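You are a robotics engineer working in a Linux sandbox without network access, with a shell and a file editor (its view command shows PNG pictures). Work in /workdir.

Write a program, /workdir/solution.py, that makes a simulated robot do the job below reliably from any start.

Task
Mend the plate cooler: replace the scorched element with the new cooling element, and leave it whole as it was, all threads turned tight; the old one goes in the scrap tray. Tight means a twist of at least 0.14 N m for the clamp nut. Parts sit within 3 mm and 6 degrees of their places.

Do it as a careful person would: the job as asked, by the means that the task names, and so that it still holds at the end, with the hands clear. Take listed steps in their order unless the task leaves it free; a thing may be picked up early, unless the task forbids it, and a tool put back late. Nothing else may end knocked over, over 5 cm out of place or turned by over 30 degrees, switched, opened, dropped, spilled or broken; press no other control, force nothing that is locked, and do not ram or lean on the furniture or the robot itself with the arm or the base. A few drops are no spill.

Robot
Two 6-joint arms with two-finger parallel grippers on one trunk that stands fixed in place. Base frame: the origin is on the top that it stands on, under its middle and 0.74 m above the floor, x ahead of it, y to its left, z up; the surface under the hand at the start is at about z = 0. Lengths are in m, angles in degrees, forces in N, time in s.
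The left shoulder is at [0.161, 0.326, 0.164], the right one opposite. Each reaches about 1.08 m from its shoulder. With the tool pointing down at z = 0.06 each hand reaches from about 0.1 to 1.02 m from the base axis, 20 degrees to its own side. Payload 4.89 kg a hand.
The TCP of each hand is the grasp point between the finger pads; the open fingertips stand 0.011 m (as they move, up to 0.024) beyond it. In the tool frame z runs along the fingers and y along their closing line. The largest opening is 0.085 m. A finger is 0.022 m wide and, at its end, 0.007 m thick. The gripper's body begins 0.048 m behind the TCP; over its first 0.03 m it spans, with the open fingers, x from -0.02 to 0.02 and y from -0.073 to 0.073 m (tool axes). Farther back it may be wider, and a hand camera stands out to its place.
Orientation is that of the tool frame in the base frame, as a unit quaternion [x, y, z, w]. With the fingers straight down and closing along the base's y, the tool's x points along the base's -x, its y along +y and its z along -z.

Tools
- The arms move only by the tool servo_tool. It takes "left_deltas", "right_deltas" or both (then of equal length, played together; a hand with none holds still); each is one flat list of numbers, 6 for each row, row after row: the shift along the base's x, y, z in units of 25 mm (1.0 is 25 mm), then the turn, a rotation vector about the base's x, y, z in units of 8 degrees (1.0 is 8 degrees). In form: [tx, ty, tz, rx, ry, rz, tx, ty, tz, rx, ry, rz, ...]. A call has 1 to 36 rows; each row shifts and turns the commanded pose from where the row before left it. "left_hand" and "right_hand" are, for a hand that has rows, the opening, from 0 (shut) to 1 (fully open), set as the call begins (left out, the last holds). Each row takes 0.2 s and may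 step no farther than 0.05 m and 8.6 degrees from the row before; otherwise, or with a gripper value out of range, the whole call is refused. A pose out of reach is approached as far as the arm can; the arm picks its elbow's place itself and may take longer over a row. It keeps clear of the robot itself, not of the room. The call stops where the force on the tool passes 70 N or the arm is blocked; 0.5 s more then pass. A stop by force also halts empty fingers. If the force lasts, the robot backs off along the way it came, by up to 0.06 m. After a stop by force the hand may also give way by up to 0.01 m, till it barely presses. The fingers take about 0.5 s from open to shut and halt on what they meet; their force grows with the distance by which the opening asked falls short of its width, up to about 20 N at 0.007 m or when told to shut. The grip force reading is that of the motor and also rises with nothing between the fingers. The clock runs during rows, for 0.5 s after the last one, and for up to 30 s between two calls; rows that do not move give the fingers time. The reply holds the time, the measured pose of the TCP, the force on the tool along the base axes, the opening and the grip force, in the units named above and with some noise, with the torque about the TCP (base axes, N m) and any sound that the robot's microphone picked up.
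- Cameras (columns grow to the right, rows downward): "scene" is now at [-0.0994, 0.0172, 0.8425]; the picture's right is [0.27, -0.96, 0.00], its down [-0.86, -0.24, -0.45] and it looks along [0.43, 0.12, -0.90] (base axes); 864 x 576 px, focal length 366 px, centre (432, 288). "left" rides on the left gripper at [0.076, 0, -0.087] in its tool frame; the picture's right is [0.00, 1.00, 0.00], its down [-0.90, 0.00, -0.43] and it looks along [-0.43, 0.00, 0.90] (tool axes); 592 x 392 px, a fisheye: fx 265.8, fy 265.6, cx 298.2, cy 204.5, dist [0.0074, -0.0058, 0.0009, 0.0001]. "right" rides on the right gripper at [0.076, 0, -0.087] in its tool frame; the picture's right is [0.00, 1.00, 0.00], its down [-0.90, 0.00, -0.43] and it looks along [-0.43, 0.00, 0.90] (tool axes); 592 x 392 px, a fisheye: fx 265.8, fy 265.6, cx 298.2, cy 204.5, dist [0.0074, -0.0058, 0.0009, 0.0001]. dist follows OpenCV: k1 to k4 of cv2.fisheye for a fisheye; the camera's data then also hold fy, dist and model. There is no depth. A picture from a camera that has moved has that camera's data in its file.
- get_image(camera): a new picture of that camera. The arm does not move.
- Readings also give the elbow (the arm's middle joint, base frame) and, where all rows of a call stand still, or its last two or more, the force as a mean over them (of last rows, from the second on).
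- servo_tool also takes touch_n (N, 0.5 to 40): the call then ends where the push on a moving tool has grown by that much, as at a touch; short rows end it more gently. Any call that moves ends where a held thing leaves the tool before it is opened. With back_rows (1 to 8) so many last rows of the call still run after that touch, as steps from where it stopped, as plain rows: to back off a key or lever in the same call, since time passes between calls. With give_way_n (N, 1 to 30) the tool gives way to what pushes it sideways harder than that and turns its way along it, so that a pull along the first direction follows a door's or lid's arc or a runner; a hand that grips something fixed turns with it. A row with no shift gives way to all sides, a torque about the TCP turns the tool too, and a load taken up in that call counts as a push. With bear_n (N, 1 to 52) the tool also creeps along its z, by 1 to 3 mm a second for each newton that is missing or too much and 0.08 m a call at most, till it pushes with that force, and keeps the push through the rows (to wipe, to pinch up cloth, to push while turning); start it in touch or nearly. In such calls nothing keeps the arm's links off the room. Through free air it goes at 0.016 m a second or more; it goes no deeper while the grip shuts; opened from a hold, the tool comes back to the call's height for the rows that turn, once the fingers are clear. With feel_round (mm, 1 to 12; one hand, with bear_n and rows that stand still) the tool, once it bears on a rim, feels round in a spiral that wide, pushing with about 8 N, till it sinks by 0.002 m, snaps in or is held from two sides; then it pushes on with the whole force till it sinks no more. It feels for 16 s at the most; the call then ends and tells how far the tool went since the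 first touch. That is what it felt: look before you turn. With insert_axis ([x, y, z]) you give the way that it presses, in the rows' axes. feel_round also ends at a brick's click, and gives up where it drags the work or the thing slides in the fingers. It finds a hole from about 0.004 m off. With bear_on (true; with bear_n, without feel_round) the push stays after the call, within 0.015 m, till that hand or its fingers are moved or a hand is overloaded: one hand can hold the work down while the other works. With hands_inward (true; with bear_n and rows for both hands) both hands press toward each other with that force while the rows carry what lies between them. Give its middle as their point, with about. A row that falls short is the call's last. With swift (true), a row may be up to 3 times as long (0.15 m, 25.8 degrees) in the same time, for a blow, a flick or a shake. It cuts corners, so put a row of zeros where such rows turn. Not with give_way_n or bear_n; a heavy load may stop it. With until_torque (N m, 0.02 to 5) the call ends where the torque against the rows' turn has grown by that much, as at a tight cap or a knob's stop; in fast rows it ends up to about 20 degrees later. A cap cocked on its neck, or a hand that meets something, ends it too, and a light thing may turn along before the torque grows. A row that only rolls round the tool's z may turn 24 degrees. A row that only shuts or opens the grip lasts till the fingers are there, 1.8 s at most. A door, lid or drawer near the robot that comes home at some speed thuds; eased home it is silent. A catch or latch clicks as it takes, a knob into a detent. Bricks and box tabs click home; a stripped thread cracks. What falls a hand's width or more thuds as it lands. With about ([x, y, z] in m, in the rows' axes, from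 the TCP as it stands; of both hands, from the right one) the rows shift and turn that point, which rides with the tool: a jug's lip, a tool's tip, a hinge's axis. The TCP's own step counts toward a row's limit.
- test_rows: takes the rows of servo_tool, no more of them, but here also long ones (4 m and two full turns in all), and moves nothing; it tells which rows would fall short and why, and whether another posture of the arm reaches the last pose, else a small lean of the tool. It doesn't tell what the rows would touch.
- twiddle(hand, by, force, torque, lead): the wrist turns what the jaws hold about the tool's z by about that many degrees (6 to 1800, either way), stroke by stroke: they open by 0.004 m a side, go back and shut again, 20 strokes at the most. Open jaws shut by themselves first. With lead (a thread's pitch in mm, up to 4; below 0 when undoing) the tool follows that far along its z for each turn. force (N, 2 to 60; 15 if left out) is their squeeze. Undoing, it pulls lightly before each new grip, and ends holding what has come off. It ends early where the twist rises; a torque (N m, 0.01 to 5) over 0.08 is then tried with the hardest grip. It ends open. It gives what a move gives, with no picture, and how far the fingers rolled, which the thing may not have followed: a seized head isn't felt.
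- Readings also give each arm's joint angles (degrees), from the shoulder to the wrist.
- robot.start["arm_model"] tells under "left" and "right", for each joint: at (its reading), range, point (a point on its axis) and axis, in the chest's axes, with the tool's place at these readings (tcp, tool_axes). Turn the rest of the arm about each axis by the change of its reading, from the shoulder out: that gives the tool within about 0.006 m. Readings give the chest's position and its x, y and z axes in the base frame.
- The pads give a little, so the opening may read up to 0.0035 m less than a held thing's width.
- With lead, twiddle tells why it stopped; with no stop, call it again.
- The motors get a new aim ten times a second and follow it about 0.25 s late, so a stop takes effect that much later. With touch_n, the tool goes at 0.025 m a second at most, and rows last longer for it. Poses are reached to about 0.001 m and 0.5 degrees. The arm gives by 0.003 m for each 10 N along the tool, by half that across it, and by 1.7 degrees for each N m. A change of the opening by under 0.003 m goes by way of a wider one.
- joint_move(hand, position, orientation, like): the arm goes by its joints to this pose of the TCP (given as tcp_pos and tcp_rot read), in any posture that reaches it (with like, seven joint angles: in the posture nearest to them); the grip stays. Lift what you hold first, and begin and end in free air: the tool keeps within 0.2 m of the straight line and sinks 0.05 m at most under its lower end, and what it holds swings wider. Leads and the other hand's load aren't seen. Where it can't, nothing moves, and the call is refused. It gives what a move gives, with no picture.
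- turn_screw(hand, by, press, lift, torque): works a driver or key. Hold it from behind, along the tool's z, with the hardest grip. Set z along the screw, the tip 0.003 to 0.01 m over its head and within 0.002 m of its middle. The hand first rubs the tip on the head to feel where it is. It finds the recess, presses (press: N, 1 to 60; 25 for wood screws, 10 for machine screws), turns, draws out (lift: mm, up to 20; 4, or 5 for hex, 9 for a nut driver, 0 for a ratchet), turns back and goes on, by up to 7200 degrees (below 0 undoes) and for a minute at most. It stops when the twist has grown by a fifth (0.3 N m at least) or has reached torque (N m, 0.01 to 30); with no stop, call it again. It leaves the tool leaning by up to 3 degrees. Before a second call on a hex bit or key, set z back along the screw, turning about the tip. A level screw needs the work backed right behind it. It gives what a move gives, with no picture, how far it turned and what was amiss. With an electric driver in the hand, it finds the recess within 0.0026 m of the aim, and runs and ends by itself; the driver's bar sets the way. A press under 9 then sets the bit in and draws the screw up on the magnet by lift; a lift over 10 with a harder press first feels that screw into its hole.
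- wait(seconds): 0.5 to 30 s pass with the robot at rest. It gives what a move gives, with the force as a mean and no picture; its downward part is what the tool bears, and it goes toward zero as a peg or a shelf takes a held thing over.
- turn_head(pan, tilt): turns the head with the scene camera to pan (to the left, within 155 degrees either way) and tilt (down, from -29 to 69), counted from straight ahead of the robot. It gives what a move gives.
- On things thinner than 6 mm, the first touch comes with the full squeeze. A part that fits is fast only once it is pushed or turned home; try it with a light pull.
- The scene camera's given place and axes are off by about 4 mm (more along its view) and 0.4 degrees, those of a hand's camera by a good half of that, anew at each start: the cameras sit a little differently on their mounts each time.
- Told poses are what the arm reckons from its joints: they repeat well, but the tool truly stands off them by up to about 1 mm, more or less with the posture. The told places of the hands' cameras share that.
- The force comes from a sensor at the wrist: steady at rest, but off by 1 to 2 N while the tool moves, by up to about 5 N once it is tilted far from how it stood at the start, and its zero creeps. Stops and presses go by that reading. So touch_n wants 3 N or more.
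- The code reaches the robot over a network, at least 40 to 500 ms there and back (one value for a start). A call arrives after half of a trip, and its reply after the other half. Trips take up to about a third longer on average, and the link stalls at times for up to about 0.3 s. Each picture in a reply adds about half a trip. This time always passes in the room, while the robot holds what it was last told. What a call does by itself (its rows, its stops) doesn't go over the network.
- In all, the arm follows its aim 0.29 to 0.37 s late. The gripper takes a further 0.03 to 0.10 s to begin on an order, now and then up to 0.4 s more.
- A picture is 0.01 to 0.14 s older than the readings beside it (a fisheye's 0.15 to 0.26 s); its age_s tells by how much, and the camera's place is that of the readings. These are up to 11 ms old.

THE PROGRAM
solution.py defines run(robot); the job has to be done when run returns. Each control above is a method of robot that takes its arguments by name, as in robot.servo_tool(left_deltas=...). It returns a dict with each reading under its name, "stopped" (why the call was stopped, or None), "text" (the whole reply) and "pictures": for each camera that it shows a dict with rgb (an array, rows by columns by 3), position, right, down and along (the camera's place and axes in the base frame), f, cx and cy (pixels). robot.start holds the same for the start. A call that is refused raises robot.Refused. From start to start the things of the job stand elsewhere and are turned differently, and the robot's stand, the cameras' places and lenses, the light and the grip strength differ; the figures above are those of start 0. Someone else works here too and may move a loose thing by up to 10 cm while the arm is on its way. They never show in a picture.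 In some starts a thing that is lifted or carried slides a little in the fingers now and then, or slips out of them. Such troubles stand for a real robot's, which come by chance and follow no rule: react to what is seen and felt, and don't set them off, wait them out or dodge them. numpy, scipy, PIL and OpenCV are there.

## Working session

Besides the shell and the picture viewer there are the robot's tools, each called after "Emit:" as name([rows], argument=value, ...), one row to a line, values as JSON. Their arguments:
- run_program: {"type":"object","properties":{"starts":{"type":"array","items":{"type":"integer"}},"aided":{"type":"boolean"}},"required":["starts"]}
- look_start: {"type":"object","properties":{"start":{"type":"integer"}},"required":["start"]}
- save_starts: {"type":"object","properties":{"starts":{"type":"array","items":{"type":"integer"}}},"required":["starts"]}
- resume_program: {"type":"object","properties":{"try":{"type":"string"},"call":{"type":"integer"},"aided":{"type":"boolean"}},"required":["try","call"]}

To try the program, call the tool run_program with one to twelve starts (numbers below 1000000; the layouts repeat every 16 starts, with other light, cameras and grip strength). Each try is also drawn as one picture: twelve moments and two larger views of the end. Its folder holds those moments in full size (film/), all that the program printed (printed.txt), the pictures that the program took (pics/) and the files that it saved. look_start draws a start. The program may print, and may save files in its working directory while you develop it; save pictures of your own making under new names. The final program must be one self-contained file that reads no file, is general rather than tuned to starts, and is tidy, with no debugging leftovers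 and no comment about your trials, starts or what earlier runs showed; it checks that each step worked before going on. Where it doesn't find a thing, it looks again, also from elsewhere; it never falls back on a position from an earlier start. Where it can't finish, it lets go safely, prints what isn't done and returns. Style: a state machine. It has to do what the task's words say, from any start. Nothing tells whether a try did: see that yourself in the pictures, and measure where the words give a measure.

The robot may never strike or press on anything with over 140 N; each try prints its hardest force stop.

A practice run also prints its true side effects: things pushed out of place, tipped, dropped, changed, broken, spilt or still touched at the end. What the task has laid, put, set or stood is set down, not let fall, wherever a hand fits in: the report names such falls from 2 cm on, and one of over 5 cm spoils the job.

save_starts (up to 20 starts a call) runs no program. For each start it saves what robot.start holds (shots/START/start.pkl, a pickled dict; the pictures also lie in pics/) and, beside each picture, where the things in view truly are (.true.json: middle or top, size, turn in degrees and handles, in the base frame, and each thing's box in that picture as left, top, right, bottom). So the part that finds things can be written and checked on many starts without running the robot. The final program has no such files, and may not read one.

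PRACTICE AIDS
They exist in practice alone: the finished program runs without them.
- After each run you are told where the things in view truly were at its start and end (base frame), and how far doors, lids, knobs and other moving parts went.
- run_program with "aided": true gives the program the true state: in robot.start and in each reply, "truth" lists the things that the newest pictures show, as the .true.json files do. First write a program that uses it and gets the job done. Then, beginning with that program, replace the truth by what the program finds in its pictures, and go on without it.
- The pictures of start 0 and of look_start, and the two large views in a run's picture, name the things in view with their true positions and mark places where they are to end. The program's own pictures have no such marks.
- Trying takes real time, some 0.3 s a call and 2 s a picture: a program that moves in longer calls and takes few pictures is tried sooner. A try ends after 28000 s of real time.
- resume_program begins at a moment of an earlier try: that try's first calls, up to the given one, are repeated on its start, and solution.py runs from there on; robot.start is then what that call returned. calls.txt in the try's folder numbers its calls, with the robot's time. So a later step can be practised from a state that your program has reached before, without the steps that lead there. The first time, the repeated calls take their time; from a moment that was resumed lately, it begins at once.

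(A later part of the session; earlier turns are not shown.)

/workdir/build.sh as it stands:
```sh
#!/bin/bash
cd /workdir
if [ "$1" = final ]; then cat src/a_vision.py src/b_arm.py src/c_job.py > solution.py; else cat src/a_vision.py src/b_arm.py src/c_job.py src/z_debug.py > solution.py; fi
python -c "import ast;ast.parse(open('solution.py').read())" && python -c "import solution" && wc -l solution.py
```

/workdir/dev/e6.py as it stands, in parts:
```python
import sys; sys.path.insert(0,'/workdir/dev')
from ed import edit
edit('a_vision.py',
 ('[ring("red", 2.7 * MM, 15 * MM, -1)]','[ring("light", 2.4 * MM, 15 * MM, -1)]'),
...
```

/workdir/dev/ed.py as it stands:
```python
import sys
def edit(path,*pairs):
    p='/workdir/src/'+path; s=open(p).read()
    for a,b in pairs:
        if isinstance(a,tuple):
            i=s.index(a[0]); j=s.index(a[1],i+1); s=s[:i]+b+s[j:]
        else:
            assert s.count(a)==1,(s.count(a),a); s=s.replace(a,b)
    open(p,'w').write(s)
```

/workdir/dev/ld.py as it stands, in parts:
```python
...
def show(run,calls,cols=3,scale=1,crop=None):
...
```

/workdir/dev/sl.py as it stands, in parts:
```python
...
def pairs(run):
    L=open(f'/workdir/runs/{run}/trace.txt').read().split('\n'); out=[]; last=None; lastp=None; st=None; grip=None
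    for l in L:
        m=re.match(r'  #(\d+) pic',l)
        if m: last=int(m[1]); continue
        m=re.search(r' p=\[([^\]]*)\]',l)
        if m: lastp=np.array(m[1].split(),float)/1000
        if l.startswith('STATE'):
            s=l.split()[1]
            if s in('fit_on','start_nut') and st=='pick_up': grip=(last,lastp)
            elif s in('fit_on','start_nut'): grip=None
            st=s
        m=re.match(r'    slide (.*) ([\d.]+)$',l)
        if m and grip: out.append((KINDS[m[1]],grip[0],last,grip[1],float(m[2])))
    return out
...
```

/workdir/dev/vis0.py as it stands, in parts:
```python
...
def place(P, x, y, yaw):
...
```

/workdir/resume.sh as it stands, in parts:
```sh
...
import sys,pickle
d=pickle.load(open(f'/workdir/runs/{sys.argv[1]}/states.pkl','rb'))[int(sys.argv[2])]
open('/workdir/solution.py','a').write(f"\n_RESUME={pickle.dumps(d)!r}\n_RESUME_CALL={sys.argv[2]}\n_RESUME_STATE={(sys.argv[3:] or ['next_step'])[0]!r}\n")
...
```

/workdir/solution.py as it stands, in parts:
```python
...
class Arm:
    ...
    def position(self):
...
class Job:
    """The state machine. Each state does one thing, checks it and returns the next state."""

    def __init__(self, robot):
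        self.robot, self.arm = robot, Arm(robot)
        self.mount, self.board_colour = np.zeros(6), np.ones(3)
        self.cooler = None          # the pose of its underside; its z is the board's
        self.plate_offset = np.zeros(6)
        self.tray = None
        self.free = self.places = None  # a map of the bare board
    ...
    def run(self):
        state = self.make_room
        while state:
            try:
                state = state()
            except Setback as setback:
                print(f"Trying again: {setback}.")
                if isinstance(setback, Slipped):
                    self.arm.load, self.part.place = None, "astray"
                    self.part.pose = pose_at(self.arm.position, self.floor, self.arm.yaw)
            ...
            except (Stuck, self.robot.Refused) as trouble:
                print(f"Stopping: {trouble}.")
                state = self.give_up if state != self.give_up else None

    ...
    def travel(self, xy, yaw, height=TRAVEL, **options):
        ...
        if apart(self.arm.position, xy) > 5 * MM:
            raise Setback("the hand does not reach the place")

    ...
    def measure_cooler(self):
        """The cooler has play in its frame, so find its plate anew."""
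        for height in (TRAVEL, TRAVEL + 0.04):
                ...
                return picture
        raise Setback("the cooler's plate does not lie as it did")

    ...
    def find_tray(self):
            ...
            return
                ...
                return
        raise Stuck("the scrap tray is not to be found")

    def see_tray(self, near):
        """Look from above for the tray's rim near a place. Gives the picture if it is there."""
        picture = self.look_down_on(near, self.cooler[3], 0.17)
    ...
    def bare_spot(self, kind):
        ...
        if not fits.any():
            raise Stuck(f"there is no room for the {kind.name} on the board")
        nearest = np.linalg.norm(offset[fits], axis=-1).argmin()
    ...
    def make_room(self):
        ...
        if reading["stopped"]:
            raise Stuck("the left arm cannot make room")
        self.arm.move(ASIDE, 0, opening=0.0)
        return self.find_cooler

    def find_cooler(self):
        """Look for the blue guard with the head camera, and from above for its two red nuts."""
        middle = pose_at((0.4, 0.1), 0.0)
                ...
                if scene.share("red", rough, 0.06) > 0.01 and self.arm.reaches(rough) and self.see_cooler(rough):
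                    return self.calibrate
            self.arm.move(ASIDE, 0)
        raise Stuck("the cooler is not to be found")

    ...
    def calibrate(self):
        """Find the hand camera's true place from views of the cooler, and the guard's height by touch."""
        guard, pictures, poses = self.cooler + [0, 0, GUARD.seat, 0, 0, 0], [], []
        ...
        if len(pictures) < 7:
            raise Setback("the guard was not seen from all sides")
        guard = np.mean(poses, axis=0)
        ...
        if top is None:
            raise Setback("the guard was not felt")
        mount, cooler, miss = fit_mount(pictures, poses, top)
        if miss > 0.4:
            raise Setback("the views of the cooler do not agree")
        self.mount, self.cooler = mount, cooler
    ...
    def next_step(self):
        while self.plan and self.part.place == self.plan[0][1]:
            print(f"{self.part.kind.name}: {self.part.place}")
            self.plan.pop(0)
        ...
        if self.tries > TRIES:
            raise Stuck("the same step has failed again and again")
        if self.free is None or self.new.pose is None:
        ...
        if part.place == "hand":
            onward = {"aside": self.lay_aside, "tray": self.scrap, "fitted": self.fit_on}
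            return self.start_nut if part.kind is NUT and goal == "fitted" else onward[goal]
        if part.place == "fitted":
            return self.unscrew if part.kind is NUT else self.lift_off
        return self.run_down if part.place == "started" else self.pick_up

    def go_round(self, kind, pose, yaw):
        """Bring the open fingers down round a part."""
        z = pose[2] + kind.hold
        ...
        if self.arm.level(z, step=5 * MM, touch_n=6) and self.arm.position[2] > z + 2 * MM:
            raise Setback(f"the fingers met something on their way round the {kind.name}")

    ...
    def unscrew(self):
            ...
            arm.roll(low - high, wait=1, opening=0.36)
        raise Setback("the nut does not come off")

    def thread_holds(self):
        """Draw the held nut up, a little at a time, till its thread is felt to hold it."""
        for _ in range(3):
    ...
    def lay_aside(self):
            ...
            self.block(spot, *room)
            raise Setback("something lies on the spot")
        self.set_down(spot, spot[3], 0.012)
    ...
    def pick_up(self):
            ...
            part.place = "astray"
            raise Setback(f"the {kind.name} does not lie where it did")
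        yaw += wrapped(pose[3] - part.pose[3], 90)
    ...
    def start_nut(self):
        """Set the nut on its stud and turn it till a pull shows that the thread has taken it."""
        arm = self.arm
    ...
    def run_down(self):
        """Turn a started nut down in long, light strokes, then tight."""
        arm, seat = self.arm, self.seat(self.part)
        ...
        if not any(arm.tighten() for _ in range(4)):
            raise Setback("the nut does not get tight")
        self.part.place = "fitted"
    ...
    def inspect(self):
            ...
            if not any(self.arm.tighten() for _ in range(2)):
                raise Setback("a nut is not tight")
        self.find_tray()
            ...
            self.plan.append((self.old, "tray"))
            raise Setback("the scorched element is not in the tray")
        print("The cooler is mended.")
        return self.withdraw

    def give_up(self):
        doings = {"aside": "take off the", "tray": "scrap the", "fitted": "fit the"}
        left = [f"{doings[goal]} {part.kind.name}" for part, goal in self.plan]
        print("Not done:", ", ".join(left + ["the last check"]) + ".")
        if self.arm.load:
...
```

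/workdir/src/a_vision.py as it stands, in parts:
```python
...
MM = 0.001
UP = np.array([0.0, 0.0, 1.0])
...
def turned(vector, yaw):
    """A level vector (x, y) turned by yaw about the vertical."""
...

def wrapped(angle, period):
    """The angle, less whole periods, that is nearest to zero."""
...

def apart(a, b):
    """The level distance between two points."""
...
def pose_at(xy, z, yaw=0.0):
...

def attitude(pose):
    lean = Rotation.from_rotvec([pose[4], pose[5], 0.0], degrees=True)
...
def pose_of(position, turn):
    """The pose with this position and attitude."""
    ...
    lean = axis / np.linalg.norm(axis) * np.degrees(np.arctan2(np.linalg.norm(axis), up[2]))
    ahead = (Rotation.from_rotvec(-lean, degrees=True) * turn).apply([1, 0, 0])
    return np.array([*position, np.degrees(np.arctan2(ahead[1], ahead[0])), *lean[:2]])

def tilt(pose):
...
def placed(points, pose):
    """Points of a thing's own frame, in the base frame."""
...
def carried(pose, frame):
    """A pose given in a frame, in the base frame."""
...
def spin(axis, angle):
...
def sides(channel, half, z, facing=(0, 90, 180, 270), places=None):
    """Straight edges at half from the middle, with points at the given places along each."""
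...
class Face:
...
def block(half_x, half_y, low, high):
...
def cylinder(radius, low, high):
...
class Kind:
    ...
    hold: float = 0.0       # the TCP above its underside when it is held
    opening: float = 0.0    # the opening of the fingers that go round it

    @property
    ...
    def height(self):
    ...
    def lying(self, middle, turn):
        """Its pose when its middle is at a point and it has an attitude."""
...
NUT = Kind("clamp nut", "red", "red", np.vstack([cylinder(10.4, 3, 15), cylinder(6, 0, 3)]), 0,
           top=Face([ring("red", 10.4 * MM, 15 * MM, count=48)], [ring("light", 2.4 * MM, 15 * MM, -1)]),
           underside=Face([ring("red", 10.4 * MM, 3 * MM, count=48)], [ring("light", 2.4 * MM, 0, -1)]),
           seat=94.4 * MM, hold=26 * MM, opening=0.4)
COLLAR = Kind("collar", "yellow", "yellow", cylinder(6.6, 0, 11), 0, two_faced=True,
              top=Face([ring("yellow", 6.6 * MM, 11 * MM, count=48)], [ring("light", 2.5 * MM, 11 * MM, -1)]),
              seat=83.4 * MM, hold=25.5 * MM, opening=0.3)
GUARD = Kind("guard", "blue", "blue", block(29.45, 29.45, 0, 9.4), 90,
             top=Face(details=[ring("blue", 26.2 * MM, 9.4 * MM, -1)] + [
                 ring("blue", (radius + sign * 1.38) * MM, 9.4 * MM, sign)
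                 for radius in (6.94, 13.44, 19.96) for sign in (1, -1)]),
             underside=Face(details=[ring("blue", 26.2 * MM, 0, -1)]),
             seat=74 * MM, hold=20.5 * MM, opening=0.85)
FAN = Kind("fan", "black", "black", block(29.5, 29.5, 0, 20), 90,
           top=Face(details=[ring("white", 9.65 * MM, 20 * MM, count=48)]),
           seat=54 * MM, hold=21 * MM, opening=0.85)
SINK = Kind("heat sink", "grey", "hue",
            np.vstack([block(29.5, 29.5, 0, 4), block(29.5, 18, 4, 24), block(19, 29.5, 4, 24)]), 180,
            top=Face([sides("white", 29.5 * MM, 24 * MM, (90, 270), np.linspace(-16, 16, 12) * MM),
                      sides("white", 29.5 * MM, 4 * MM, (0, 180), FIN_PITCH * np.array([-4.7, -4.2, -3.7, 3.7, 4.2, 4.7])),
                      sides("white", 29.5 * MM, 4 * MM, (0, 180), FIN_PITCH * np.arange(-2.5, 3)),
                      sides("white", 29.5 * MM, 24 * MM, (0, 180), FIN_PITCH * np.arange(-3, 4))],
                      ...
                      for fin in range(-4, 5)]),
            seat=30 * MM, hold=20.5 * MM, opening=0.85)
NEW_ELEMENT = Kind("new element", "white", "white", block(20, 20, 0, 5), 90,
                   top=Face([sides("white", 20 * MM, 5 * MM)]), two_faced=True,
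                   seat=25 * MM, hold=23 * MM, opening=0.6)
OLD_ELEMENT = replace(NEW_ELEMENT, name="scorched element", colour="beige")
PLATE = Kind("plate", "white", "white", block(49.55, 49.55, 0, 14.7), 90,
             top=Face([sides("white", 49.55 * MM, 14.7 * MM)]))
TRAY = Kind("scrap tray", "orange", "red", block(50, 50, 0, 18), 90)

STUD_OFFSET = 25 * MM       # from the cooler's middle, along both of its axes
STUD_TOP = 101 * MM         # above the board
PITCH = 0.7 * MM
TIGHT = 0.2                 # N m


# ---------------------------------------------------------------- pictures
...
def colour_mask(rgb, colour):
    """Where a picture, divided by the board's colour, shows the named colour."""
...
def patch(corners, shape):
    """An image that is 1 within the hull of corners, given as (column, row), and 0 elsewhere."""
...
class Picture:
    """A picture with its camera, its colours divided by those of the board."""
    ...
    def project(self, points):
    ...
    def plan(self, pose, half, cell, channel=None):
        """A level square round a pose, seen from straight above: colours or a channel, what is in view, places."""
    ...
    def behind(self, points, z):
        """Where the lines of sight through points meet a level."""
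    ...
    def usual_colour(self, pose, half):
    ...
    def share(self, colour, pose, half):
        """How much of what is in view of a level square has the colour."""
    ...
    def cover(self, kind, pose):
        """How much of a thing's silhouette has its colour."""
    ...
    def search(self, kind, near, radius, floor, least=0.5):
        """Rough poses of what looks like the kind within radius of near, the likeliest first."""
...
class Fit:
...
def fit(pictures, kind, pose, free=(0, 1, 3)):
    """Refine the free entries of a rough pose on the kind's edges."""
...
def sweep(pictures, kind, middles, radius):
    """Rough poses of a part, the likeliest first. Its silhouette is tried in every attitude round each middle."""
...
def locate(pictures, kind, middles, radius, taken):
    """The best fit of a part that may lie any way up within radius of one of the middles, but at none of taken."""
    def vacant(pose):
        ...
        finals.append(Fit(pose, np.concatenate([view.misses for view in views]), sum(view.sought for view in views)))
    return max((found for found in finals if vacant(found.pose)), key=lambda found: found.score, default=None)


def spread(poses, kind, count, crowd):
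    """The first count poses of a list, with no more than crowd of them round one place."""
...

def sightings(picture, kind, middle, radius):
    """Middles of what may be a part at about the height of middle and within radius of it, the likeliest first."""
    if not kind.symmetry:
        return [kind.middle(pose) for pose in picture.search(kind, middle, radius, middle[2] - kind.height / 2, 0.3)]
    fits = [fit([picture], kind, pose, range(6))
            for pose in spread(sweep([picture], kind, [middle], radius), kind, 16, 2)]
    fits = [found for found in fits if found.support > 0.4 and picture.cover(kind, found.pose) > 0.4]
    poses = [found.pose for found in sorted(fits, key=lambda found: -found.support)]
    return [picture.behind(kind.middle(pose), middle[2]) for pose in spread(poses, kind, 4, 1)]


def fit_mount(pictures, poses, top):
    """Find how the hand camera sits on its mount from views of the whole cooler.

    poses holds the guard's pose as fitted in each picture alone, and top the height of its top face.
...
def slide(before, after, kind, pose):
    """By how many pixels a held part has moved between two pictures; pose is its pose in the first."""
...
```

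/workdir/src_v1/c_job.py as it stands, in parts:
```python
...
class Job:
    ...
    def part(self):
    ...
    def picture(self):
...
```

```bash
cd /workdir; cat > /tmp/e.py <<'E'
import sys; sys.path.insert(0,'/workdir/dev')
from ed import edit
edit('a_vision.py',
('''def attitude(pose):''','''def raised(pose, height):
    return pose + [0, 0, height, 0, 0, 0]


def pitched(position, yaw, pitch):
    """The pose that leans by pitch toward its own x."""
    return np.array([*position[:3], yaw, *turned((0, pitch), yaw)])


def attitude(pose):'''),
('''    opening: float = 0.0    # the opening of the fingers that go round it
''','''    proof: float = 0.6      # the support from which a fit of it is believed
'''),
('hold=26 * MM, opening=0.4)','hold=26 * MM, proof=0.5)'),
('hold=25.5 * MM, opening=0.3)','hold=25.5 * MM, proof=0.45)'),
('seat=74 * MM, hold=20.5 * MM, opening=0.85)','seat=74 * MM, hold=20.5 * MM)'),
('hold=21 * MM, opening=0.85)','hold=21 * MM)'),
('seat=30 * MM, hold=20.5 * MM, opening=0.85)','seat=30 * MM, hold=20.5 * MM)'),
('hold=23 * MM, opening=0.6)','hold=23 * MM, proof=0.75)'),
('''block(50, 50, 0, 18), 90)
''','''block(50, 50, 0, 18), 90, proof=0.65)
'''),
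(('def sightings(','def fit_mount'),'''def sightings(picture, kind, middle, radius):
    """Middles of what may be a part at about the height of middle and within radius of it, by shape and by colour."""
    by_colour = picture.search(kind, middle, radius, middle[2] - kind.height / 2, least=0.3)
    if not kind.symmetry:
        return [kind.middle(pose) for pose in by_colour]
    fits = [fit([picture], kind, pose, range(6))
            for pose in spread(sweep([picture], kind, [middle], radius), kind, 16, 2)]
    by_shape = [found.pose for found in sorted(fits, key=lambda found: -found.support)
                if found.support > 0.8 * kind.proof and picture.cover(kind, found.pose) > 0.4]
    poses = spread(by_shape, kind, 2, 1) + (by_colour[:2] if kind is not OLD_ELEMENT else [])
    return [picture.behind(kind.middle(pose), middle[2]) for pose in poses]


'''),
('''    return max((found for found in finals if vacant(found.pose)), key=lambda found: found.score, default=None)
''','''    best = max((found for found in finals if vacant(found.pose)), key=lambda found: found.score, default=None)
    if best and best.support > kind.proof and np.percentile([p.cover(kind, best.pose) for p in pictures], 75) > 0.4:
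        return best.pose
    return None
'''),
('''"""The best fit of a part that may lie any way up within radius of one of the middles, but at none of taken."""''',
 '''"""The pose of a part that lies any way up within radius of one of the middles and at none of taken, or None."""'''),
)
E
python /tmp/e.py
cat > src/b_arm.py <<'E'


# ---------------------------------------------------------------- the hand

FULL_OPENING = 85.3 * MM
FINGER_HALF = 11 * MM       # half of a finger's width
CAMERA_BACK = 76 * MM       # the hand camera rides this far toward the hand's -x
WRIST = 0.242               # above the TCP
PITCHES = [(0, 0), (20, 20), (-20, -20), (35, 35), (-35, -35), (-35, 55), (55, -35)]    # to grasp, to set down


def fingertips(width):
    """How far the fingertips stand beyond the TCP at an opening."""
    return MM * np.interp(width / MM, [21.5, 40.5, 59.2, 85.3], [23.6, 22.2, 18.5, 10.4])


def room_for(kind):
    """The opening with which the fingers go round a part."""
    return 2 * kind.half + 13 * MM


def hand_points(kind):
    """Points on the underside of the hand, in its own frame, as it shuts on a part."""
    outer = room_for(kind) / 2
    across = [(kind.half + 4 * MM, -fingertips(2 * kind.half)), (outer + 7 * MM, -fingertips(2 * outer)),
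              (outer + 2 * MM, -fingertips(2 * outer)), (outer + 25 * MM, 0.01), (0.045, 0.045), (0.073, 0.045)]
    points = [(x, side * y, z) for x in np.linspace(-FINGER_HALF, FINGER_HALF, 5) for side in (-1, 1) for y, z in across]
    points += [(-x, y, 0.065) for x in (0.05, 0.075, 0.1) for y in (-0.025, 0, 0.025)]
    return np.array(points + [(*turned((0.045, 0), angle), z) for angle in range(0, 360, 45) for z in (0.09, 0.15, 0.24)])


@dataclass
class Grasp:
    hand: np.ndarray        # the pose of the hand
    inside: np.ndarray      # the pose of the part in the hand's frame
    pitch: float = 0.0      # of the hand toward the part's lowest face
    rest: float = 0.0       # the pitch with which the part is to be set down
    snug: bool = True       # the part is held just as it has to be for fitting
    picture: Picture = None  # taken as the fingers shut

    def resting(self, kind, spot):
        """The pose of the hand that sets the part down on a spot, with the spot's yaw."""
        hand = pitched(np.zeros(3), spot[3], self.rest)
        corners = placed(kind.body, carried(self.inside, hand))
        hand[:3] = spot[:3] - [*kind.middle(carried(self.inside, hand))[:2], corners[:, 2].min()]
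        return hand


def plain_grasp(kind, pose):
    return Grasp(raised(pose, kind.hold), pose_at((0, 0), -kind.hold))


def grasps(kind, pose):
    """Ways to grasp a part so that it can be set down right way up or, failing that, on its side."""
    turn, middle = attitude(pose), kind.middle(pose)
    face, gap = turn.apply(UP), kind.hold - fingertips(2 * kind.half)
    ways = {-1: [], 0: [], 1: []}
    for angle in range(0, 360, 90 if kind.symmetry else 15):
        across = turn.apply([*turned((0, 1), angle), 0])
        up = max((sign * axis for axis in (face, np.cross(across, face)) for sign in (1, -1)), key=lambda axis: axis[2])
        if up[2] < 0.6:
            continue
        level = Rotation.from_matrix(np.column_stack([np.cross(across, up), across, up]))
        half_x, _, half_z = abs((level.inv() * turn).apply(kind.body - UP * kind.height / 2)).max(axis=0)
        for pitch, rest in PITCHES:
            hand = level * spin("y", pitch)
            dips = gap + FINGER_HALF * abs(np.sin(np.radians([pitch, rest])))
            beyond = min(half_x - dips[1], 4 * MM) if kind.symmetry else 2 * MM
            tips = level.apply([-np.sign(pitch) * beyond, 0, max(dips[0] - half_z, -10 * MM)])
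            tcp = tips + hand.apply(UP) * fingertips(2 * kind.half)
            inside = kind.lying(-hand.inv().apply(tcp), hand.inv() * turn)
            upright = round((spin("y", rest) * attitude(inside)).apply(UP)[2])
            snug = pitch == 0 and tilt(pose) < 1 and angle % (kind.symmetry or 15) == 0
            grasp = Grasp(pose_of(middle + tcp, hand), inside, pitch, rest, snug)
            ways[abs(upright) if kind.two_faced else upright].append(grasp)
    return ways[1] or ways[0]


# ---------------------------------------------------------------- the arm

class Setback(Exception):
    """A step did not work, but may be tried again."""


class Slipped(Setback):
    """The held part has left the fingers."""


class Stuck(Exception):
    """The job cannot go on."""


FINGERS_DOWN = Rotation.from_quat([0, 1, 0, 0])
ROW_UNITS = np.array([25 * MM] * 3 + [8.0] * 3)
REACH = 0.87                # of the wrist, from the arm's own base axis


def base_axis(start, side):
    return np.add(start["chest position"], start["arm_model"][side]["point"][0])[:2]


def swing_left_arm_back(robot):
    """Swing the left arm about its base, away from the work."""
    axis, start = base_axis(robot.start, "left"), np.array(robot.start["left_tcp_pos"])
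    out = start[:2] - axis
    path = np.linspace([np.hypot(*out), bearing(out), start[2]], [0.42, 135, 0.38], 25)
    poses = [[*(axis + turned((radius, 0), angle)), z, 0, 0, angle] for radius, angle, z in path]
    return robot.servo_tool(left_deltas=(np.diff(poses, axis=0) / ROW_UNITS).ravel().tolist())


class Arm:
    """The right arm. Its poses are those of the TCP; with no lean, the fingers point straight down."""

    def __init__(self, robot):
        self.robot, self.reading = robot, robot.start
        self.axis = base_axis(robot.start, "right")
        self.load = None        # the kind of thing that it carries
        self.tare = np.zeros(3)
        self.aim = self.pose    # rows are steps from the commanded pose, so that pose is kept track of
        self.target = self.pose

    @property
    def pose(self):
        """The measured pose, with its yaw counted on through the whole range of the wrist."""
        joints = self.reading["right_joint angles"]
        pose = pose_of(self.reading["right_tcp_pos"], Rotation.from_quat(self.reading["right_tcp_rot"]) * FINGERS_DOWN)
        pose[3] = nearest(pose[3], joints[0] - joints[6], 360)
        return pose

    @property
    def z(self):
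        return self.reading["right_tcp_pos"][2]

    @property
    def width(self):
        return self.reading["right_opening"]

    @property
    def force(self):
        return self.reading["right_wrist_force"] - self.tare

    @property
    def gripping(self):
        return self.width > 3 * MM and self.reading["right_gripper_force"] > 2

    def middle_yaw(self, pose):
        """The yaw with which the wrist is in the middle of its range at a place."""
        out = placed(UP * WRIST, pose)[:2] - self.axis
        return bearing(out) - np.degrees(np.arcsin(min(0.138 / np.hypot(*out), 1)))

    def yaw_limits(self, pose):
        return self.middle_yaw(pose) + np.array([-162, 162])

    def reaches(self, pose):
        return (0.3 < apart(placed(UP * WRIST, pose), self.axis) < REACH
                and abs(pose[3] - self.middle_yaw(pose)) < 150 and tilt(pose) < 62)

    def resync(self):
        self.aim = self.pose
        self.target = np.concatenate([self.aim[:4], self.target[4:]])

    def play(self, path, width=None, **options):
        """Go through poses, one row each. Tells whether one of the options ended the rows early."""
        if width is not None:
            options["right_hand"] = min(width / FULL_OPENING, 1.0)
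        for first in range(0, len(path), 36):
            poses = [self.aim, *path[first:first + 36]]
            rows = [[*(after[:3] - before[:3]), *(attitude(after) * attitude(before).inv()).as_rotvec(degrees=True)]
                    for before, after in zip(poses, poses[1:])]
            self.reading = self.robot.servo_tool(right_deltas=(rows / ROW_UNITS).ravel().tolist(), **options)
            stop = self.reading["stopped"] or ""
            self.reckon(poses[-1], stop, yielding=options.keys() & {"bear_n", "give_way_n"})
            if self.load and self.width < 2 * self.load.half - 5 * MM:
                raise Slipped(f"the {self.load.name} has slipped out of the fingers")
            if stop and options.keys() & {"touch_n", "until_torque", "bear_n", "give_way_n"}:
                return True
            if stop:
                raise Setback(stop)
        return False

    def reckon(self, end, stop, yielding):
        """Work out the commanded pose after a call that was to go to end."""
        pose, shift = self.pose, end[:3] - self.aim[:3]
        if "row's line" in stop and shift.any() and not yielding:
            self.aim = self.aim + (end - self.aim) * ((pose - self.aim)[:3] @ shift) / (shift @ shift)
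        elif stop or yielding or np.linalg.norm((end - pose)[:3]) > 8 * MM:
            self.resync()
        elif np.linalg.norm(self.force) < 2 and (self.load or not self.gripping):
            self.aim = end + 0.4 * (pose - end)
        else:
            self.aim = end

    def stay(self, rows=1, **options):
        return self.play([self.aim] * rows, **options)

    def weigh_in(self):
        """Take the force in free air as its zero."""
        self.stay()
        self.tare = np.array(self.reading["right_wrist_force"])

    def move(self, target, step=0.03, settle=0, **options):
        """Go in a straight line."""
        self.target = np.array(target, float)
        change = self.target - self.aim
        count = int(max(np.linalg.norm(change[:3]) / step, (abs(change[3]) + tilt(change)) / 8)) + 1
        return self.play([*np.linspace(self.aim, self.target, count + 1)[1:], *[self.target] * settle], **options)

    def level(self, z, **options):
        """Go straight up or down to a height."""
        return self.move(raised(self.target, z - self.target[2]), **options)

    def touch_down(self, z, force=3):
        """Go down toward a height till something is met. Gives the height of that touch, or None."""
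        return self.z if self.level(z, step=3 * MM, touch_n=force) else None

    def roll_to(self, yaw, wait=0, **options):
        """Turn the hand about its own axis."""
        self.target[3], angle = yaw, yaw - self.aim[3]
        angles = [0] * wait + [*np.linspace(0, angle, int(abs(angle) / 23.9) + 2)[1:]]
        return self.play([self.aim + [0, 0, 0, step, 0, 0] for step in angles], **options)

    def grasp(self, kind, width=0.0):
        """Shut the fingers and check that they have met something as wide as the kind."""
        self.stay(width=width)
        if not -2.5 * MM < self.width - 2 * kind.half < 1.5 * MM:
            self.stay(width=max(room_for(kind), self.width + 6 * MM))
            raise Setback(f"the fingers did not meet the {kind.name}")

    def release(self):
        self.load = None
        if self.gripping:
            self.stay(width=self.width + 13 * MM)

    def tighten(self):
        """Turn the nut between the fingers on. Tells whether it has become tight."""
        self.reading = self.robot.twiddle(hand="right", by=360, force=20, torque=TIGHT, lead=PITCH / MM)
        self.resync()
        return "torque asked for" in (self.reading["stopped"] or "")
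E
cat > /tmp/e.py <<'E'
import sys; sys.path.insert(0,'/workdir/dev')
from ed import edit
edit('a_vision.py',
(('def wrapped(','def apart'),'''def bearing(vector):
    return np.degrees(np.arctan2(vector[1], vector[0]))


def nearest(angle, wish, period):
    """The angle, changed by whole periods, that is nearest to the wish."""
    return angle - period * np.round((angle - wish) / period)


'''),
('''    ahead = (Rotation.from_rotvec(-lean, degrees=True) * turn).apply([1, 0, 0])
    return np.array([*position, np.degrees(np.arctan2(ahead[1], ahead[0])), *lean[:2]])''',
'''    ahead = (Rotation.from_rotvec(-lean, degrees=True) * turn).apply([1, 0, 0])
    return np.array([*position, bearing(ahead), *lean[:2]])'''))
E
python /tmp/e.py; grep -n "wrapped" src/*.py | grep -v c_job; grep -h "joint" runs/013_start23/printed.txt | head -2; sed -n 1,12p runs/013_start23/calls.txt | cut -c1-200
```

```text
1 5.5 s servo_tool
2 7.2 s servo_tool
3 8.4 s turn_head
4 8.5 s get_image
5 12.3 s servo_tool
6 13.3 s servo_tool
7 13.4 s get_image
8 14.4 s servo_tool
9 14.5 s get_image
10 16.1 s servo_tool
11 17.0 s servo_tool
12 17.1 s get_image
```

```bash
cd /workdir; cat > /tmp/e.py <<'E'
import sys; sys.path.insert(0,'/workdir/dev')
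from ed import edit
edit('b_arm.py',
('min(0.138 / np.hypot(*out), 1)','min(WRIST_ASIDE / np.hypot(*out), 1)'),
('''REACH = 0.87                # of the wrist, from the arm's own base axis
''','''REACH = 0.87                # of the wrist, from the arm's own base axis
WRIST_ASIDE = 0.138         # of the plane in which the upper arm swings
'''),
('''            self.reading = self.robot.servo_tool(right_deltas=(rows / ROW_UNITS).ravel().tolist(), **options)
''','''            self.reading = self.robot.servo_tool(right_deltas=(rows / ROW_UNITS).round(6).ravel().tolist(), **options)
'''))
E
python /tmp/e.py
cat > src/c_job.py <<'E'


# ---------------------------------------------------------------- the board

TRAVEL = 0.147              # the TCP above the board where a held part clears the whole cooler
OVERVIEW = 0.27
BOARD_AHEAD = 0.21          # from the cooler's middle to the board's far edge, behind which the leaflet stands


class Board:
    """A map of how high things stand above the board."""
    CELL = 3 * MM
    CLUTTER = 9 * MM        # the height taken for whatever is not bare board

    def __init__(self, picture, cooler):
        rgb, clear, self.places = picture.plan(pose_at(cooler, cooler[2]), 0.45, self.CELL)
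        bare = cv2.medianBlur((colour_mask(cv2.blur(rgb, (3, 3)), "board") & clear).astype(np.uint8), 3)
        self.floor, self.ground = cooler[2], np.where(bare, 0, self.CLUTTER)
        self.ground[self.places[..., 0] > cooler[0] + BOARD_AHEAD + 0.02] = TRAVEL
        self.ground[np.linalg.norm(self.places, axis=-1) < 0.17] = 1.0      # the robot's trunk

    def cells(self, points):
        return (points[:, :2] - self.places[0, 0]) / self.CELL

    def footprint(self, corners):
        return patch(self.cells(corners)[:, ::-1], self.ground.shape) > 0

    def avoid(self, corners):
        self.ground = np.maximum(self.ground, self.CLUTTER * self.footprint(corners))

    def heights(self, bodies):
        """The map with bodies on it, each given by its corners."""
        heights = self.ground
        for corners in bodies:
            heights = np.maximum(heights, (corners[:, 2].max() - self.floor) * self.footprint(corners))
        return heights

    def depths(self, heights, points):
        """How deep each point lies in what stands on the board."""
        tops = map_coordinates(heights, self.cells(points).T, order=0, mode="nearest")
        return np.maximum(self.floor + tops - points[:, 2], 0)


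# ---------------------------------------------------------------- the job

ASIDE = pose_at((0.40, -0.25), 0.33)    # where the right hand leaves the head camera's view free
TRIES = 30                  # states that one step of the plan may take


@dataclass(eq=False)
class Part:
    """Its place is one of: fitted, started (a nut on its thread), hand, tray,
    aside (flat on the board), sighted (lying anywhere else) and astray (to be looked for)."""
    kind: Kind
    place: str
    stud: int = 0           # 1 or -1 for a part that belongs on one stud
    pose: np.ndarray = None  # where it was last known to be loose


class Job:
    """The state machine. Each state does one thing, checks it and returns the next state."""

    def __init__(self, robot):
        self.robot, self.arm = robot, Arm(robot)
        self.mount, self.board_colour = np.zeros(6), np.ones(3)
        self.cooler = None          # the pose of its underside; its z is the board's
        self.plate_offset = np.zeros(6)
        self.tray = self.board = None
        self.grip = None            # the grasp in which the part is held
        self.failed = []            # poses of the hand in which it has not got hold of the part
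        self.cruise = TRAVEL
        self.tries = 0
        self.nuts = [Part(NUT, "fitted", stud) for stud in (-1, 1)]
        stack = self.nuts + [Part(COLLAR, "fitted", stud) for stud in (-1, 1)]
        stack += [Part(kind, "fitted") for kind in (GUARD, FAN, SINK)]
        self.old, self.new = Part(OLD_ELEMENT, "fitted"), Part(NEW_ELEMENT, "astray")
        self.parts = stack + [self.old, self.new]
        self.plan = [(part, "aside") for part in stack] + [(self.old, "tray"), (self.new, "fitted")]
        self.plan += [(part, "fitted") for part in reversed(stack)]

    @property
    def part(self):
        return self.plan[0][0]

    @property
    def floor(self):
        return self.cooler[2]

    def run(self):
        state = self.make_room
        while state:
            try:
                state = state()
            except Setback as setback:
                print(f"Trying again: {setback}.")
                if isinstance(setback, Slipped):
                    self.arm.load, self.part.place = None, "astray"
                    self.part.pose = pose_at(self.arm.pose, self.floor)
                state = self.next_step if state not in (self.give_up, self.withdraw) else None
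            except (Stuck, self.robot.Refused) as trouble:
                print(f"Stopping: {trouble}.")
                state = self.give_up if state not in (self.give_up, self.withdraw) else None

    # ------------------------------------------------------------ getting about

    def travel(self, pose, **options):
        """Bring the hand over everything to a pose."""
        arm, cruise = self.arm, self.floor + self.cruise
        if not arm.load:
            arm.release()
        if arm.aim[2] < cruise - 2 * MM:
            arm.level(cruise, step=0.015)
        arm.move(raised(pose, max(cruise - pose[2], 0)), **options)
        if pose[2] < cruise:
            arm.level(pose[2], step=0.02)
        if apart(arm.pose, pose) > 5 * MM:
            raise Setback("the hand does not reach the place")

    def hover(self, pose, **options):
        self.travel(raised(pose, self.floor + self.cruise - pose[2]), **options)

    def snapshot(self):
        return Picture(self.robot.get_image(camera="right")["pictures"]["right"], self.mount, self.board_colour)

    def look(self):
        self.arm.weigh_in()
        return self.snapshot()

    def look_down_on(self, xy, yaw, height, **options):
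        """A picture with the camera straight above a place, or as near to it as the hand may go."""
        tcp = xy[:2] + turned((CAMERA_BACK, 0), yaw)
        tcp[0] = min(tcp[0], self.cooler[0] + BOARD_AHEAD + 0.05)
        out = tcp - self.arm.axis
        out *= np.clip(np.hypot(*out), 0.35, REACH - 0.03) / np.hypot(*out)
        self.travel(pose_at(self.arm.axis + out, self.floor + height, yaw), **options)
        return self.look()

    def probe(self, face, above=6 * MM, below=6 * MM):
        """Feel with shut fingers for a face that should be at a pose. Gives its height, or None."""
        tips = fingertips(0)
        self.travel(raised(face, tips + above), width=0.0)
        touch = self.arm.touch_down(face[2] + tips - below)
        return None if touch is None else touch - tips

    # ------------------------------------------------------------ where things are

    def seat(self, part):
        offset = turned((part.stud * STUD_OFFSET,) * 2, self.cooler[3])
        return pose_at(self.cooler[:2] + offset, self.floor + part.kind.seat, self.cooler[3])

    def on_cooler(self, pose):
        return apart(pose, self.cooler) < 0.09

    def others(self, part):
        """The kinds and poses of the other parts, as far as they are known."""
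        return [(other.kind, self.seat(other) if other.place in ("fitted", "started") else other.pose)
                for other in self.parts if other is not part and other.place != "astray"]

    def heights(self, part):
        """The map of the board with everything but one part on it."""
        bodies = [placed(kind.body, pose) for kind, pose in self.others(part)]
        bodies += [placed(PLATE.body, self.cooler)]
        bodies += [placed(STUD + [stud * STUD_OFFSET, stud * STUD_OFFSET, 0], self.cooler) for stud in (-1, 1)]
        bodies += [placed(spin("z", side).apply(TRAY_WALL), self.tray) for side in range(0, 360, 90)]
        return self.board.heights(bodies)

    def measure_cooler(self):
        """The cooler has play in its frame, so find its plate anew."""
        for height in (TRAVEL, TRAVEL + 0.04):
            picture = self.look_down_on(self.cooler, self.cooler[3], height)
            plate = fit([picture], PLATE, self.cooler + self.plate_offset)
            if plate.support > PLATE.proof:
                self.cooler = plate.pose - self.plate_offset
                return picture
        raise Setback("the cooler's plate does not lie as it did")

    def outlooks(self, near):
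        """Places and pictures of them: first a given one, then others all over the board."""
        yield near[:2], self.look_down_on(near[:2] - (0.03, 0), 0, OVERVIEW - 0.05, width=0.0)
        for offset in ((0, 0), (0, 0.22), (0, -0.22), (0.13, 0.12), (0.13, -0.12), (-0.1, 0.12), (-0.1, -0.12)):
            place = self.cooler[:2] + offset
            yield place, self.look_down_on(place - (0.04, 0), 0, OVERVIEW)

    def find_tray(self):
        if self.tray is not None and self.see_tray(self.tray):
            return
        for place, picture in self.outlooks(self.cooler if self.tray is None else self.tray):
            if any(self.arm.reaches(rough) and self.see_tray(rough)
                   for rough in picture.search(TRAY, place, 0.35, self.floor)[:2]):
                return
        raise Stuck("the scrap tray is not to be found")

    def see_tray(self, near):
        """Look from above for the tray's rim near a place. Gives the picture if it is there."""
        picture = self.look_down_on(near, self.cooler[3], 0.17)
        for rough in picture.search(TRAY, near, 0.15, self.floor):
            tray = fit([picture], TRAY, rough, range(6))
            if tray.support > TRAY.proof and abs(tray.pose[2] - self.floor) < 0.025:
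                self.tray = tray.pose
                return picture
        return None

    def tray_is_filled(self):
        picture = self.see_tray(self.tray)
        return bool(picture) and picture.share("orange", raised(self.tray, TRAY_FLOOR), 0.04) < 0.9

    def clues(self, part):
        """Lines on which the middle of a missing part may lie, each from the board up, and how far off it may be."""
        kind, levels = part.kind, self.floor + np.array([[0.01 * level + 3 * MM] for level in range(12)])
        last = self.cooler if part.pose is None else part.pose
        at_last, at_cooler = (np.hstack([np.tile(pose[:2], (len(levels), 1)), levels]) for pose in (last, self.cooler))
        likely = [(at_cooler[2:], 0.022 if kind.symmetry else 0.05), (at_last, 0.05)] if part.pose is not None else []
        if likely and apart(last, self.cooler) < 0.04:
            yield likely.pop(0)
        tried = []
        for place, picture in self.outlooks(last):
            known = [picture.project(other.middle(pose)) for other, pose in self.others(part) if other.half == kind.half]
            for middle in sightings(picture, kind, np.array([*place, self.floor + kind.height / 2]), 0.25):
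                if (all(apart(picture.project(middle), pixel) > 6 for pixel in known)
                        and all(apart(middle, other) > 0.012 for other in tried)
                        and middle[0] < self.cooler[0] + BOARD_AHEAD):
                    tried.append(middle)
                    yield picture.behind(middle, levels), 0.022
            while likely:
                yield likely.pop()

    def examine(self, part, line, radius):
        """Look from four sides for a part near a line. Tells whether it is there, and notes how it lies."""
        kind, high = part.kind, apart(line[-1], self.cooler) < 0.06 and apart(line[len(line) // 2], self.cooler) < 0.06
        middle = line[-3 if high else 1]
        pictures = [self.look_down_on(middle[:2] + offset, 0, 0.22 if high else self.cruise, width=0.0)
                    for offset in ((-0.01, -0.07), (-0.075, 0), (-0.01, 0.07), (0.02, 0))]
        pose = locate(pictures, kind, line, radius, [other.middle(pose) for other, pose in self.others(part)])
        if pose is None:
            return False
        part.pose, part.place = pose, "sighted"
        if tilt(pose) < 4:
            part.pose = kind.lying(kind.middle(pose), spin("z", pose[3]))
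            if abs(part.pose[2] - self.floor) < 2 * MM and not self.on_cooler(pose):
                part.pose[2], part.place = self.floor, "aside"
        return True

    def feel_on_cooler(self, part):
        """Feel for a flat part that has dropped onto the cooler. Tells whether it is there."""
        seat = self.seat(part)
        lowest = raised(seat, 3 * MM)
        top = self.probe(lowest, above=self.floor + self.cruise - fingertips(0) - lowest[2], below=0)
        if top is not None:
            part.pose, part.place = pose_at(seat, max(top - part.kind.height, seat[2]), seat[3]), "sighted"
        return top is not None

    def find(self, part):
        may_be_felt = part.kind.symmetry and part.pose is not None and apart(part.pose, self.cooler) < 0.06
        for line, radius in self.clues(part):
            if self.examine(part, line, radius) or may_be_felt and self.feel_on_cooler(part):
                return
            may_be_felt = False
        raise Stuck(f"the {part.kind.name} is not to be found")

    # ------------------------------------------------------------ room for the hand

    def hindrance(self, kind, hand, heights):
        """A measure of what is in the way of the hand at a pose, and of how awkward that pose is."""
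        hand[3] = nearest(hand[3], self.arm.middle_yaw(hand), 360)
        hindrance = self.board.depths(heights, placed(hand_points(kind), hand)).sum() / MM
        hindrance += tilt(hand) / 10 + abs(hand[3] - self.cooler[3]) / 200
        return hindrance if self.arm.reaches(hand) else np.inf

    def best_grasp(self, kind, pose, heights):
        """The least hindered way to grasp a part, and that hindrance."""
        def cost(grasp):
            repeats = sum(np.all(abs(grasp.hand - hand) < [0.01] * 3 + [20, 12, 12]) for hand in self.failed)
            return self.hindrance(kind, grasp.hand, heights) + 10 * (not grasp.snug) + 40 * repeats

        return min(((grasp, cost(grasp)) for grasp in grasps(kind, pose)), key=lambda entry: entry[1])

    def bare_spot(self, kind, heights):
        """A place on the bare board with room for the held part and the hand."""
        room = np.array([kind.half + 17 * MM, room_for(kind) / 2 + 25 * MM])
        cells = 2 * np.ceil((room if self.grip.snug else room[[1, 1]]) / Board.CELL).astype(int) + 1
        fits = cv2.erode((heights == 0).astype(np.uint8), np.ones(cells, np.uint8), borderValue=0) > 0
        offset = self.board.places - self.cooler[:2]
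        fits &= (abs(offset[..., 1]) > 0.125) & (offset[..., 0] > -0.03) & (offset[..., 0] < 0.145)
        fits &= np.linalg.norm(self.board.places - self.arm.axis, axis=-1) < REACH - 0.04
        if not fits.any():
            raise Stuck(f"there is no room for the {kind.name} on the board")
        wish = (0.14, -0.25) if self.grip.rest != self.grip.pitch else (0, 0)
        closest = np.linalg.norm(offset[fits] - wish, axis=-1).argmin()
        return pose_at(self.board.places[fits][closest], self.floor, self.cooler[3])

    # ------------------------------------------------------------ states: getting ready

    def make_room(self):
        if swing_left_arm_back(self.robot)["stopped"]:
            raise Stuck("the left arm cannot make room")
        return self.find_cooler

    def find_cooler(self):
        """Look for the blue guard with the head camera, and from above for its two red nuts."""
        middle = pose_at((0.4, 0.1), 0.0)
        for pan, nod in ((20, 65), (0, 55), (45, 55), (-30, 55)):
            self.arm.level(ASIDE[2])
            self.arm.move(ASIDE, width=0.0)
            self.robot.turn_head(pan=pan, tilt=nod)
            shot = self.robot.get_image(camera="scene")["pictures"]["scene"]
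            scene = Picture(shot, board=Picture(shot).usual_colour(middle, 0.3))
            for rough in scene.search(GUARD, middle, 0.55, GUARD.seat):
                if scene.share("red", rough, 0.06) > 0.01 and self.arm.reaches(rough) and self.see_cooler(rough):
                    return self.calibrate
        raise Stuck("the cooler is not to be found")

    def see_cooler(self, rough):
        self.cooler, self.board_colour = pose_at(rough, 0.0), np.ones(3)
        self.board_colour = self.look_down_on(rough, 0, OVERVIEW).usual_colour(self.cooler, 0.13)
        picture = self.snapshot()
        for pose in picture.search(GUARD, rough, 0.06, rough[2]):
            guard = fit([picture], GUARD, pose, (0, 1, 2, 3))
            floor = guard.pose[2] - GUARD.seat
            nuts = picture.search(NUT, guard.pose, 0.045, floor + NUT.seat)
            if guard.support > GUARD.proof and len(nuts) == 2:
                yaw = nearest(guard.pose[3], bearing(nuts[0] - nuts[1]) - 45, 90)
                self.cooler = pose_at(guard.pose, floor, nearest(yaw, 0, 180))
                return True
        return False

    def calibrate(self):
        """Find the hand camera's true place from views of the cooler, and the guard's height by touch."""
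        guard, pictures, poses = raised(self.cooler, GUARD.seat), [], []
        views = [(0, (-0.02, side), 0.19) for side in (0.1, -0.1)]
        views += [(yaw, offset, height) for yaw in (-90, 0, 90, 180)
                  for offset, height in (((0, 0), 0.155), ((-0.08, 0), 0.21))]
        for yaw, offset, height in views:
            picture = self.look_down_on(guard[:2] + turned(offset, yaw), yaw, height)
            for rough in picture.search(GUARD, guard, 0.02, guard[2])[:1]:
                found = fit([picture], GUARD, pose_at(rough, guard[2], guard[3]), (0, 1, 2, 3))
                if found.support > GUARD.proof:
                    pictures.append(picture)
                    poses.append(found.pose)
        if len(pictures) < 7:
            raise Setback("the guard was not seen from all sides")
        top = self.probe(raised(np.mean(poses, axis=0), GUARD.height), above=14 * MM, below=14 * MM)
        if top is None:
            raise Setback("the guard was not felt")
        mount, cooler, miss = fit_mount(pictures, poses, top)
        if miss > 0.4:
            raise Setback("the views of the cooler do not agree")
        self.mount, self.cooler, self.plate_offset = mount, cooler, np.zeros(6)
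        self.measure_cooler()
        self.cooler, self.plate_offset = cooler, self.cooler - cooler
        return self.survey

    def survey(self):
        """Map the board, and find the scrap tray and the new element."""
        board = Board(self.look_down_on(self.cooler[:2] - (0.02, 0), 0, OVERVIEW + 0.03), self.cooler)
        self.find_tray()
        self.find(self.new)
        self.board = board
        return self.next_step

    # ------------------------------------------------------------ states: the plan

    def next_step(self):
        while self.plan and self.part.place == self.plan[0][1]:
            print(f"{self.part.kind.name}: {self.part.place}")
            self.plan.pop(0)
            self.tries, self.cruise = 0, TRAVEL
        self.tries += 1
        if self.tries > TRIES:
            raise Stuck("the same step has failed again and again")
        if self.board is None:
            return self.find_cooler
        if not self.plan:
            return self.inspect
        part, goal = self.plan[0]
        if part.place == "hand" and (goal == "aside" or not self.grip.snug):
            return self.lay_aside
        if part.place == "hand":
            return self.scrap if goal == "tray" else self.start_nut if part.kind is NUT else self.fit_on
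        if part.place == "fitted":
            return self.unscrew if part.kind is NUT else self.lift_off
        return {"started": self.run_down, "astray": self.search}.get(part.place, self.pick_up)

    def search(self):
        self.cruise = TRAVEL + 0.025
        self.find(self.part)
        return self.next_step

    # ------------------------------------------------------------ states: taking parts

    def go_round(self, kind, pose, grasp, width):
        """Bring the open fingers down round a part."""
        down = -(attitude(grasp.hand) * spin("y", -grasp.pitch)).apply(UP)
        start = grasp.hand - [*down * (np.ptp(placed(kind.body, pose) @ down) + 4 * MM), 0, 0, 0]
        if grasp.snug:
            self.travel(start, width=width)
        else:
            self.hover(start, width=width)
            self.arm.weigh_in()
            if self.arm.touch_down(start[2], force=5):
                raise Setback(f"the hand met something on its way to the {kind.name}")
        if self.arm.move(grasp.hand, step=5 * MM, touch_n=6):
            if (grasp.hand - self.arm.pose)[:3] @ down > (2 * MM if grasp.snug else kind.height / 2):
                raise Setback(f"the fingers met something on their way round the {kind.name}")
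            self.arm.level(self.arm.z + MM)

    def take(self, pose, grasp):
        """The fingers are shut on the part, which lies at the pose. Lift it clear of everything."""
        arm, kind = self.arm, self.part.kind
        middle = attitude(arm.pose).inv().apply(kind.middle(pose) - arm.pose[:3]) * [1, 0, 1]
        grasp.inside, grasp.hand = kind.lying(middle, attitude(grasp.inside)), arm.pose
        if grasp.snug:
            arm.stay()
            grasp.picture = self.snapshot()
        self.grip, arm.load, self.part.place = grasp, kind, "hand"
        level = pose_of(arm.aim[:3], attitude(arm.aim) * spin("y", -grasp.pitch))
        if tilt(level) > 4:
            rise = 1.4 * kind.half * np.sin(np.radians(tilt(level)))
            arm.move(pitched(arm.aim[:3] + UP * rise, nearest(level[3], arm.aim[3], 360), grasp.pitch),
                     step=2 * MM, give_way_n=3)
        for _ in range(4):
            if not self.on_cooler(pose) or not arm.level(self.floor + self.cruise, step=5 * MM, touch_n=3.5):
                self.failed = []
                return
            arm.stay(5, give_way_n=1.5)
        arm.release()
        self.part.place, self.part.pose = "astray", pose
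        raise Setback(f"the {kind.name} is caught on the cooler")

    def unscrew(self):
        arm, part = self.arm, self.part
        self.measure_cooler()
        nut = self.seat(part)
        nut[2] = part.pose[2] if part.place == "sighted" else nut[2]
        nut[3], high = arm.yaw_limits(nut)
        self.go_round(NUT, nut, plain_grasp(NUT, nut), room_for(NUT))
        for _ in range(12):
            arm.grasp(NUT)
            arm.roll_to(high)
            if not self.thread_holds():
                loose = pose_at(arm.pose, arm.z - NUT.hold, high)
                self.take(loose, plain_grasp(NUT, loose))
                return self.next_step
            nut[2] += PITCH * (high - nut[3]) / 360
            arm.level(nut[2] + NUT.hold)
            arm.roll_to(nut[3], wait=1, width=2 * NUT.half + 10 * MM)
        raise Setback("the nut does not come off")

    def thread_holds(self):
        """Draw the held nut up, a little at a time, till its thread is felt to hold it."""
        for _ in range(3):
            self.arm.level(self.arm.aim[2] + 2 * MM, settle=3)
            if self.arm.force[2] < -1.7:
                return True
        return False

    def lift_off(self):
        part, kind = self.part, self.part.kind
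        if part is self.old:
            self.find_tray()
        self.measure_cooler()
        part.pose, part.place = self.seat(part), "astray"
        grasp = plain_grasp(kind, part.pose)
        self.go_round(kind, part.pose, grasp, room_for(kind))
        self.arm.grasp(kind)
        self.take(part.pose, grasp)
        return self.next_step

    def pick_up(self):
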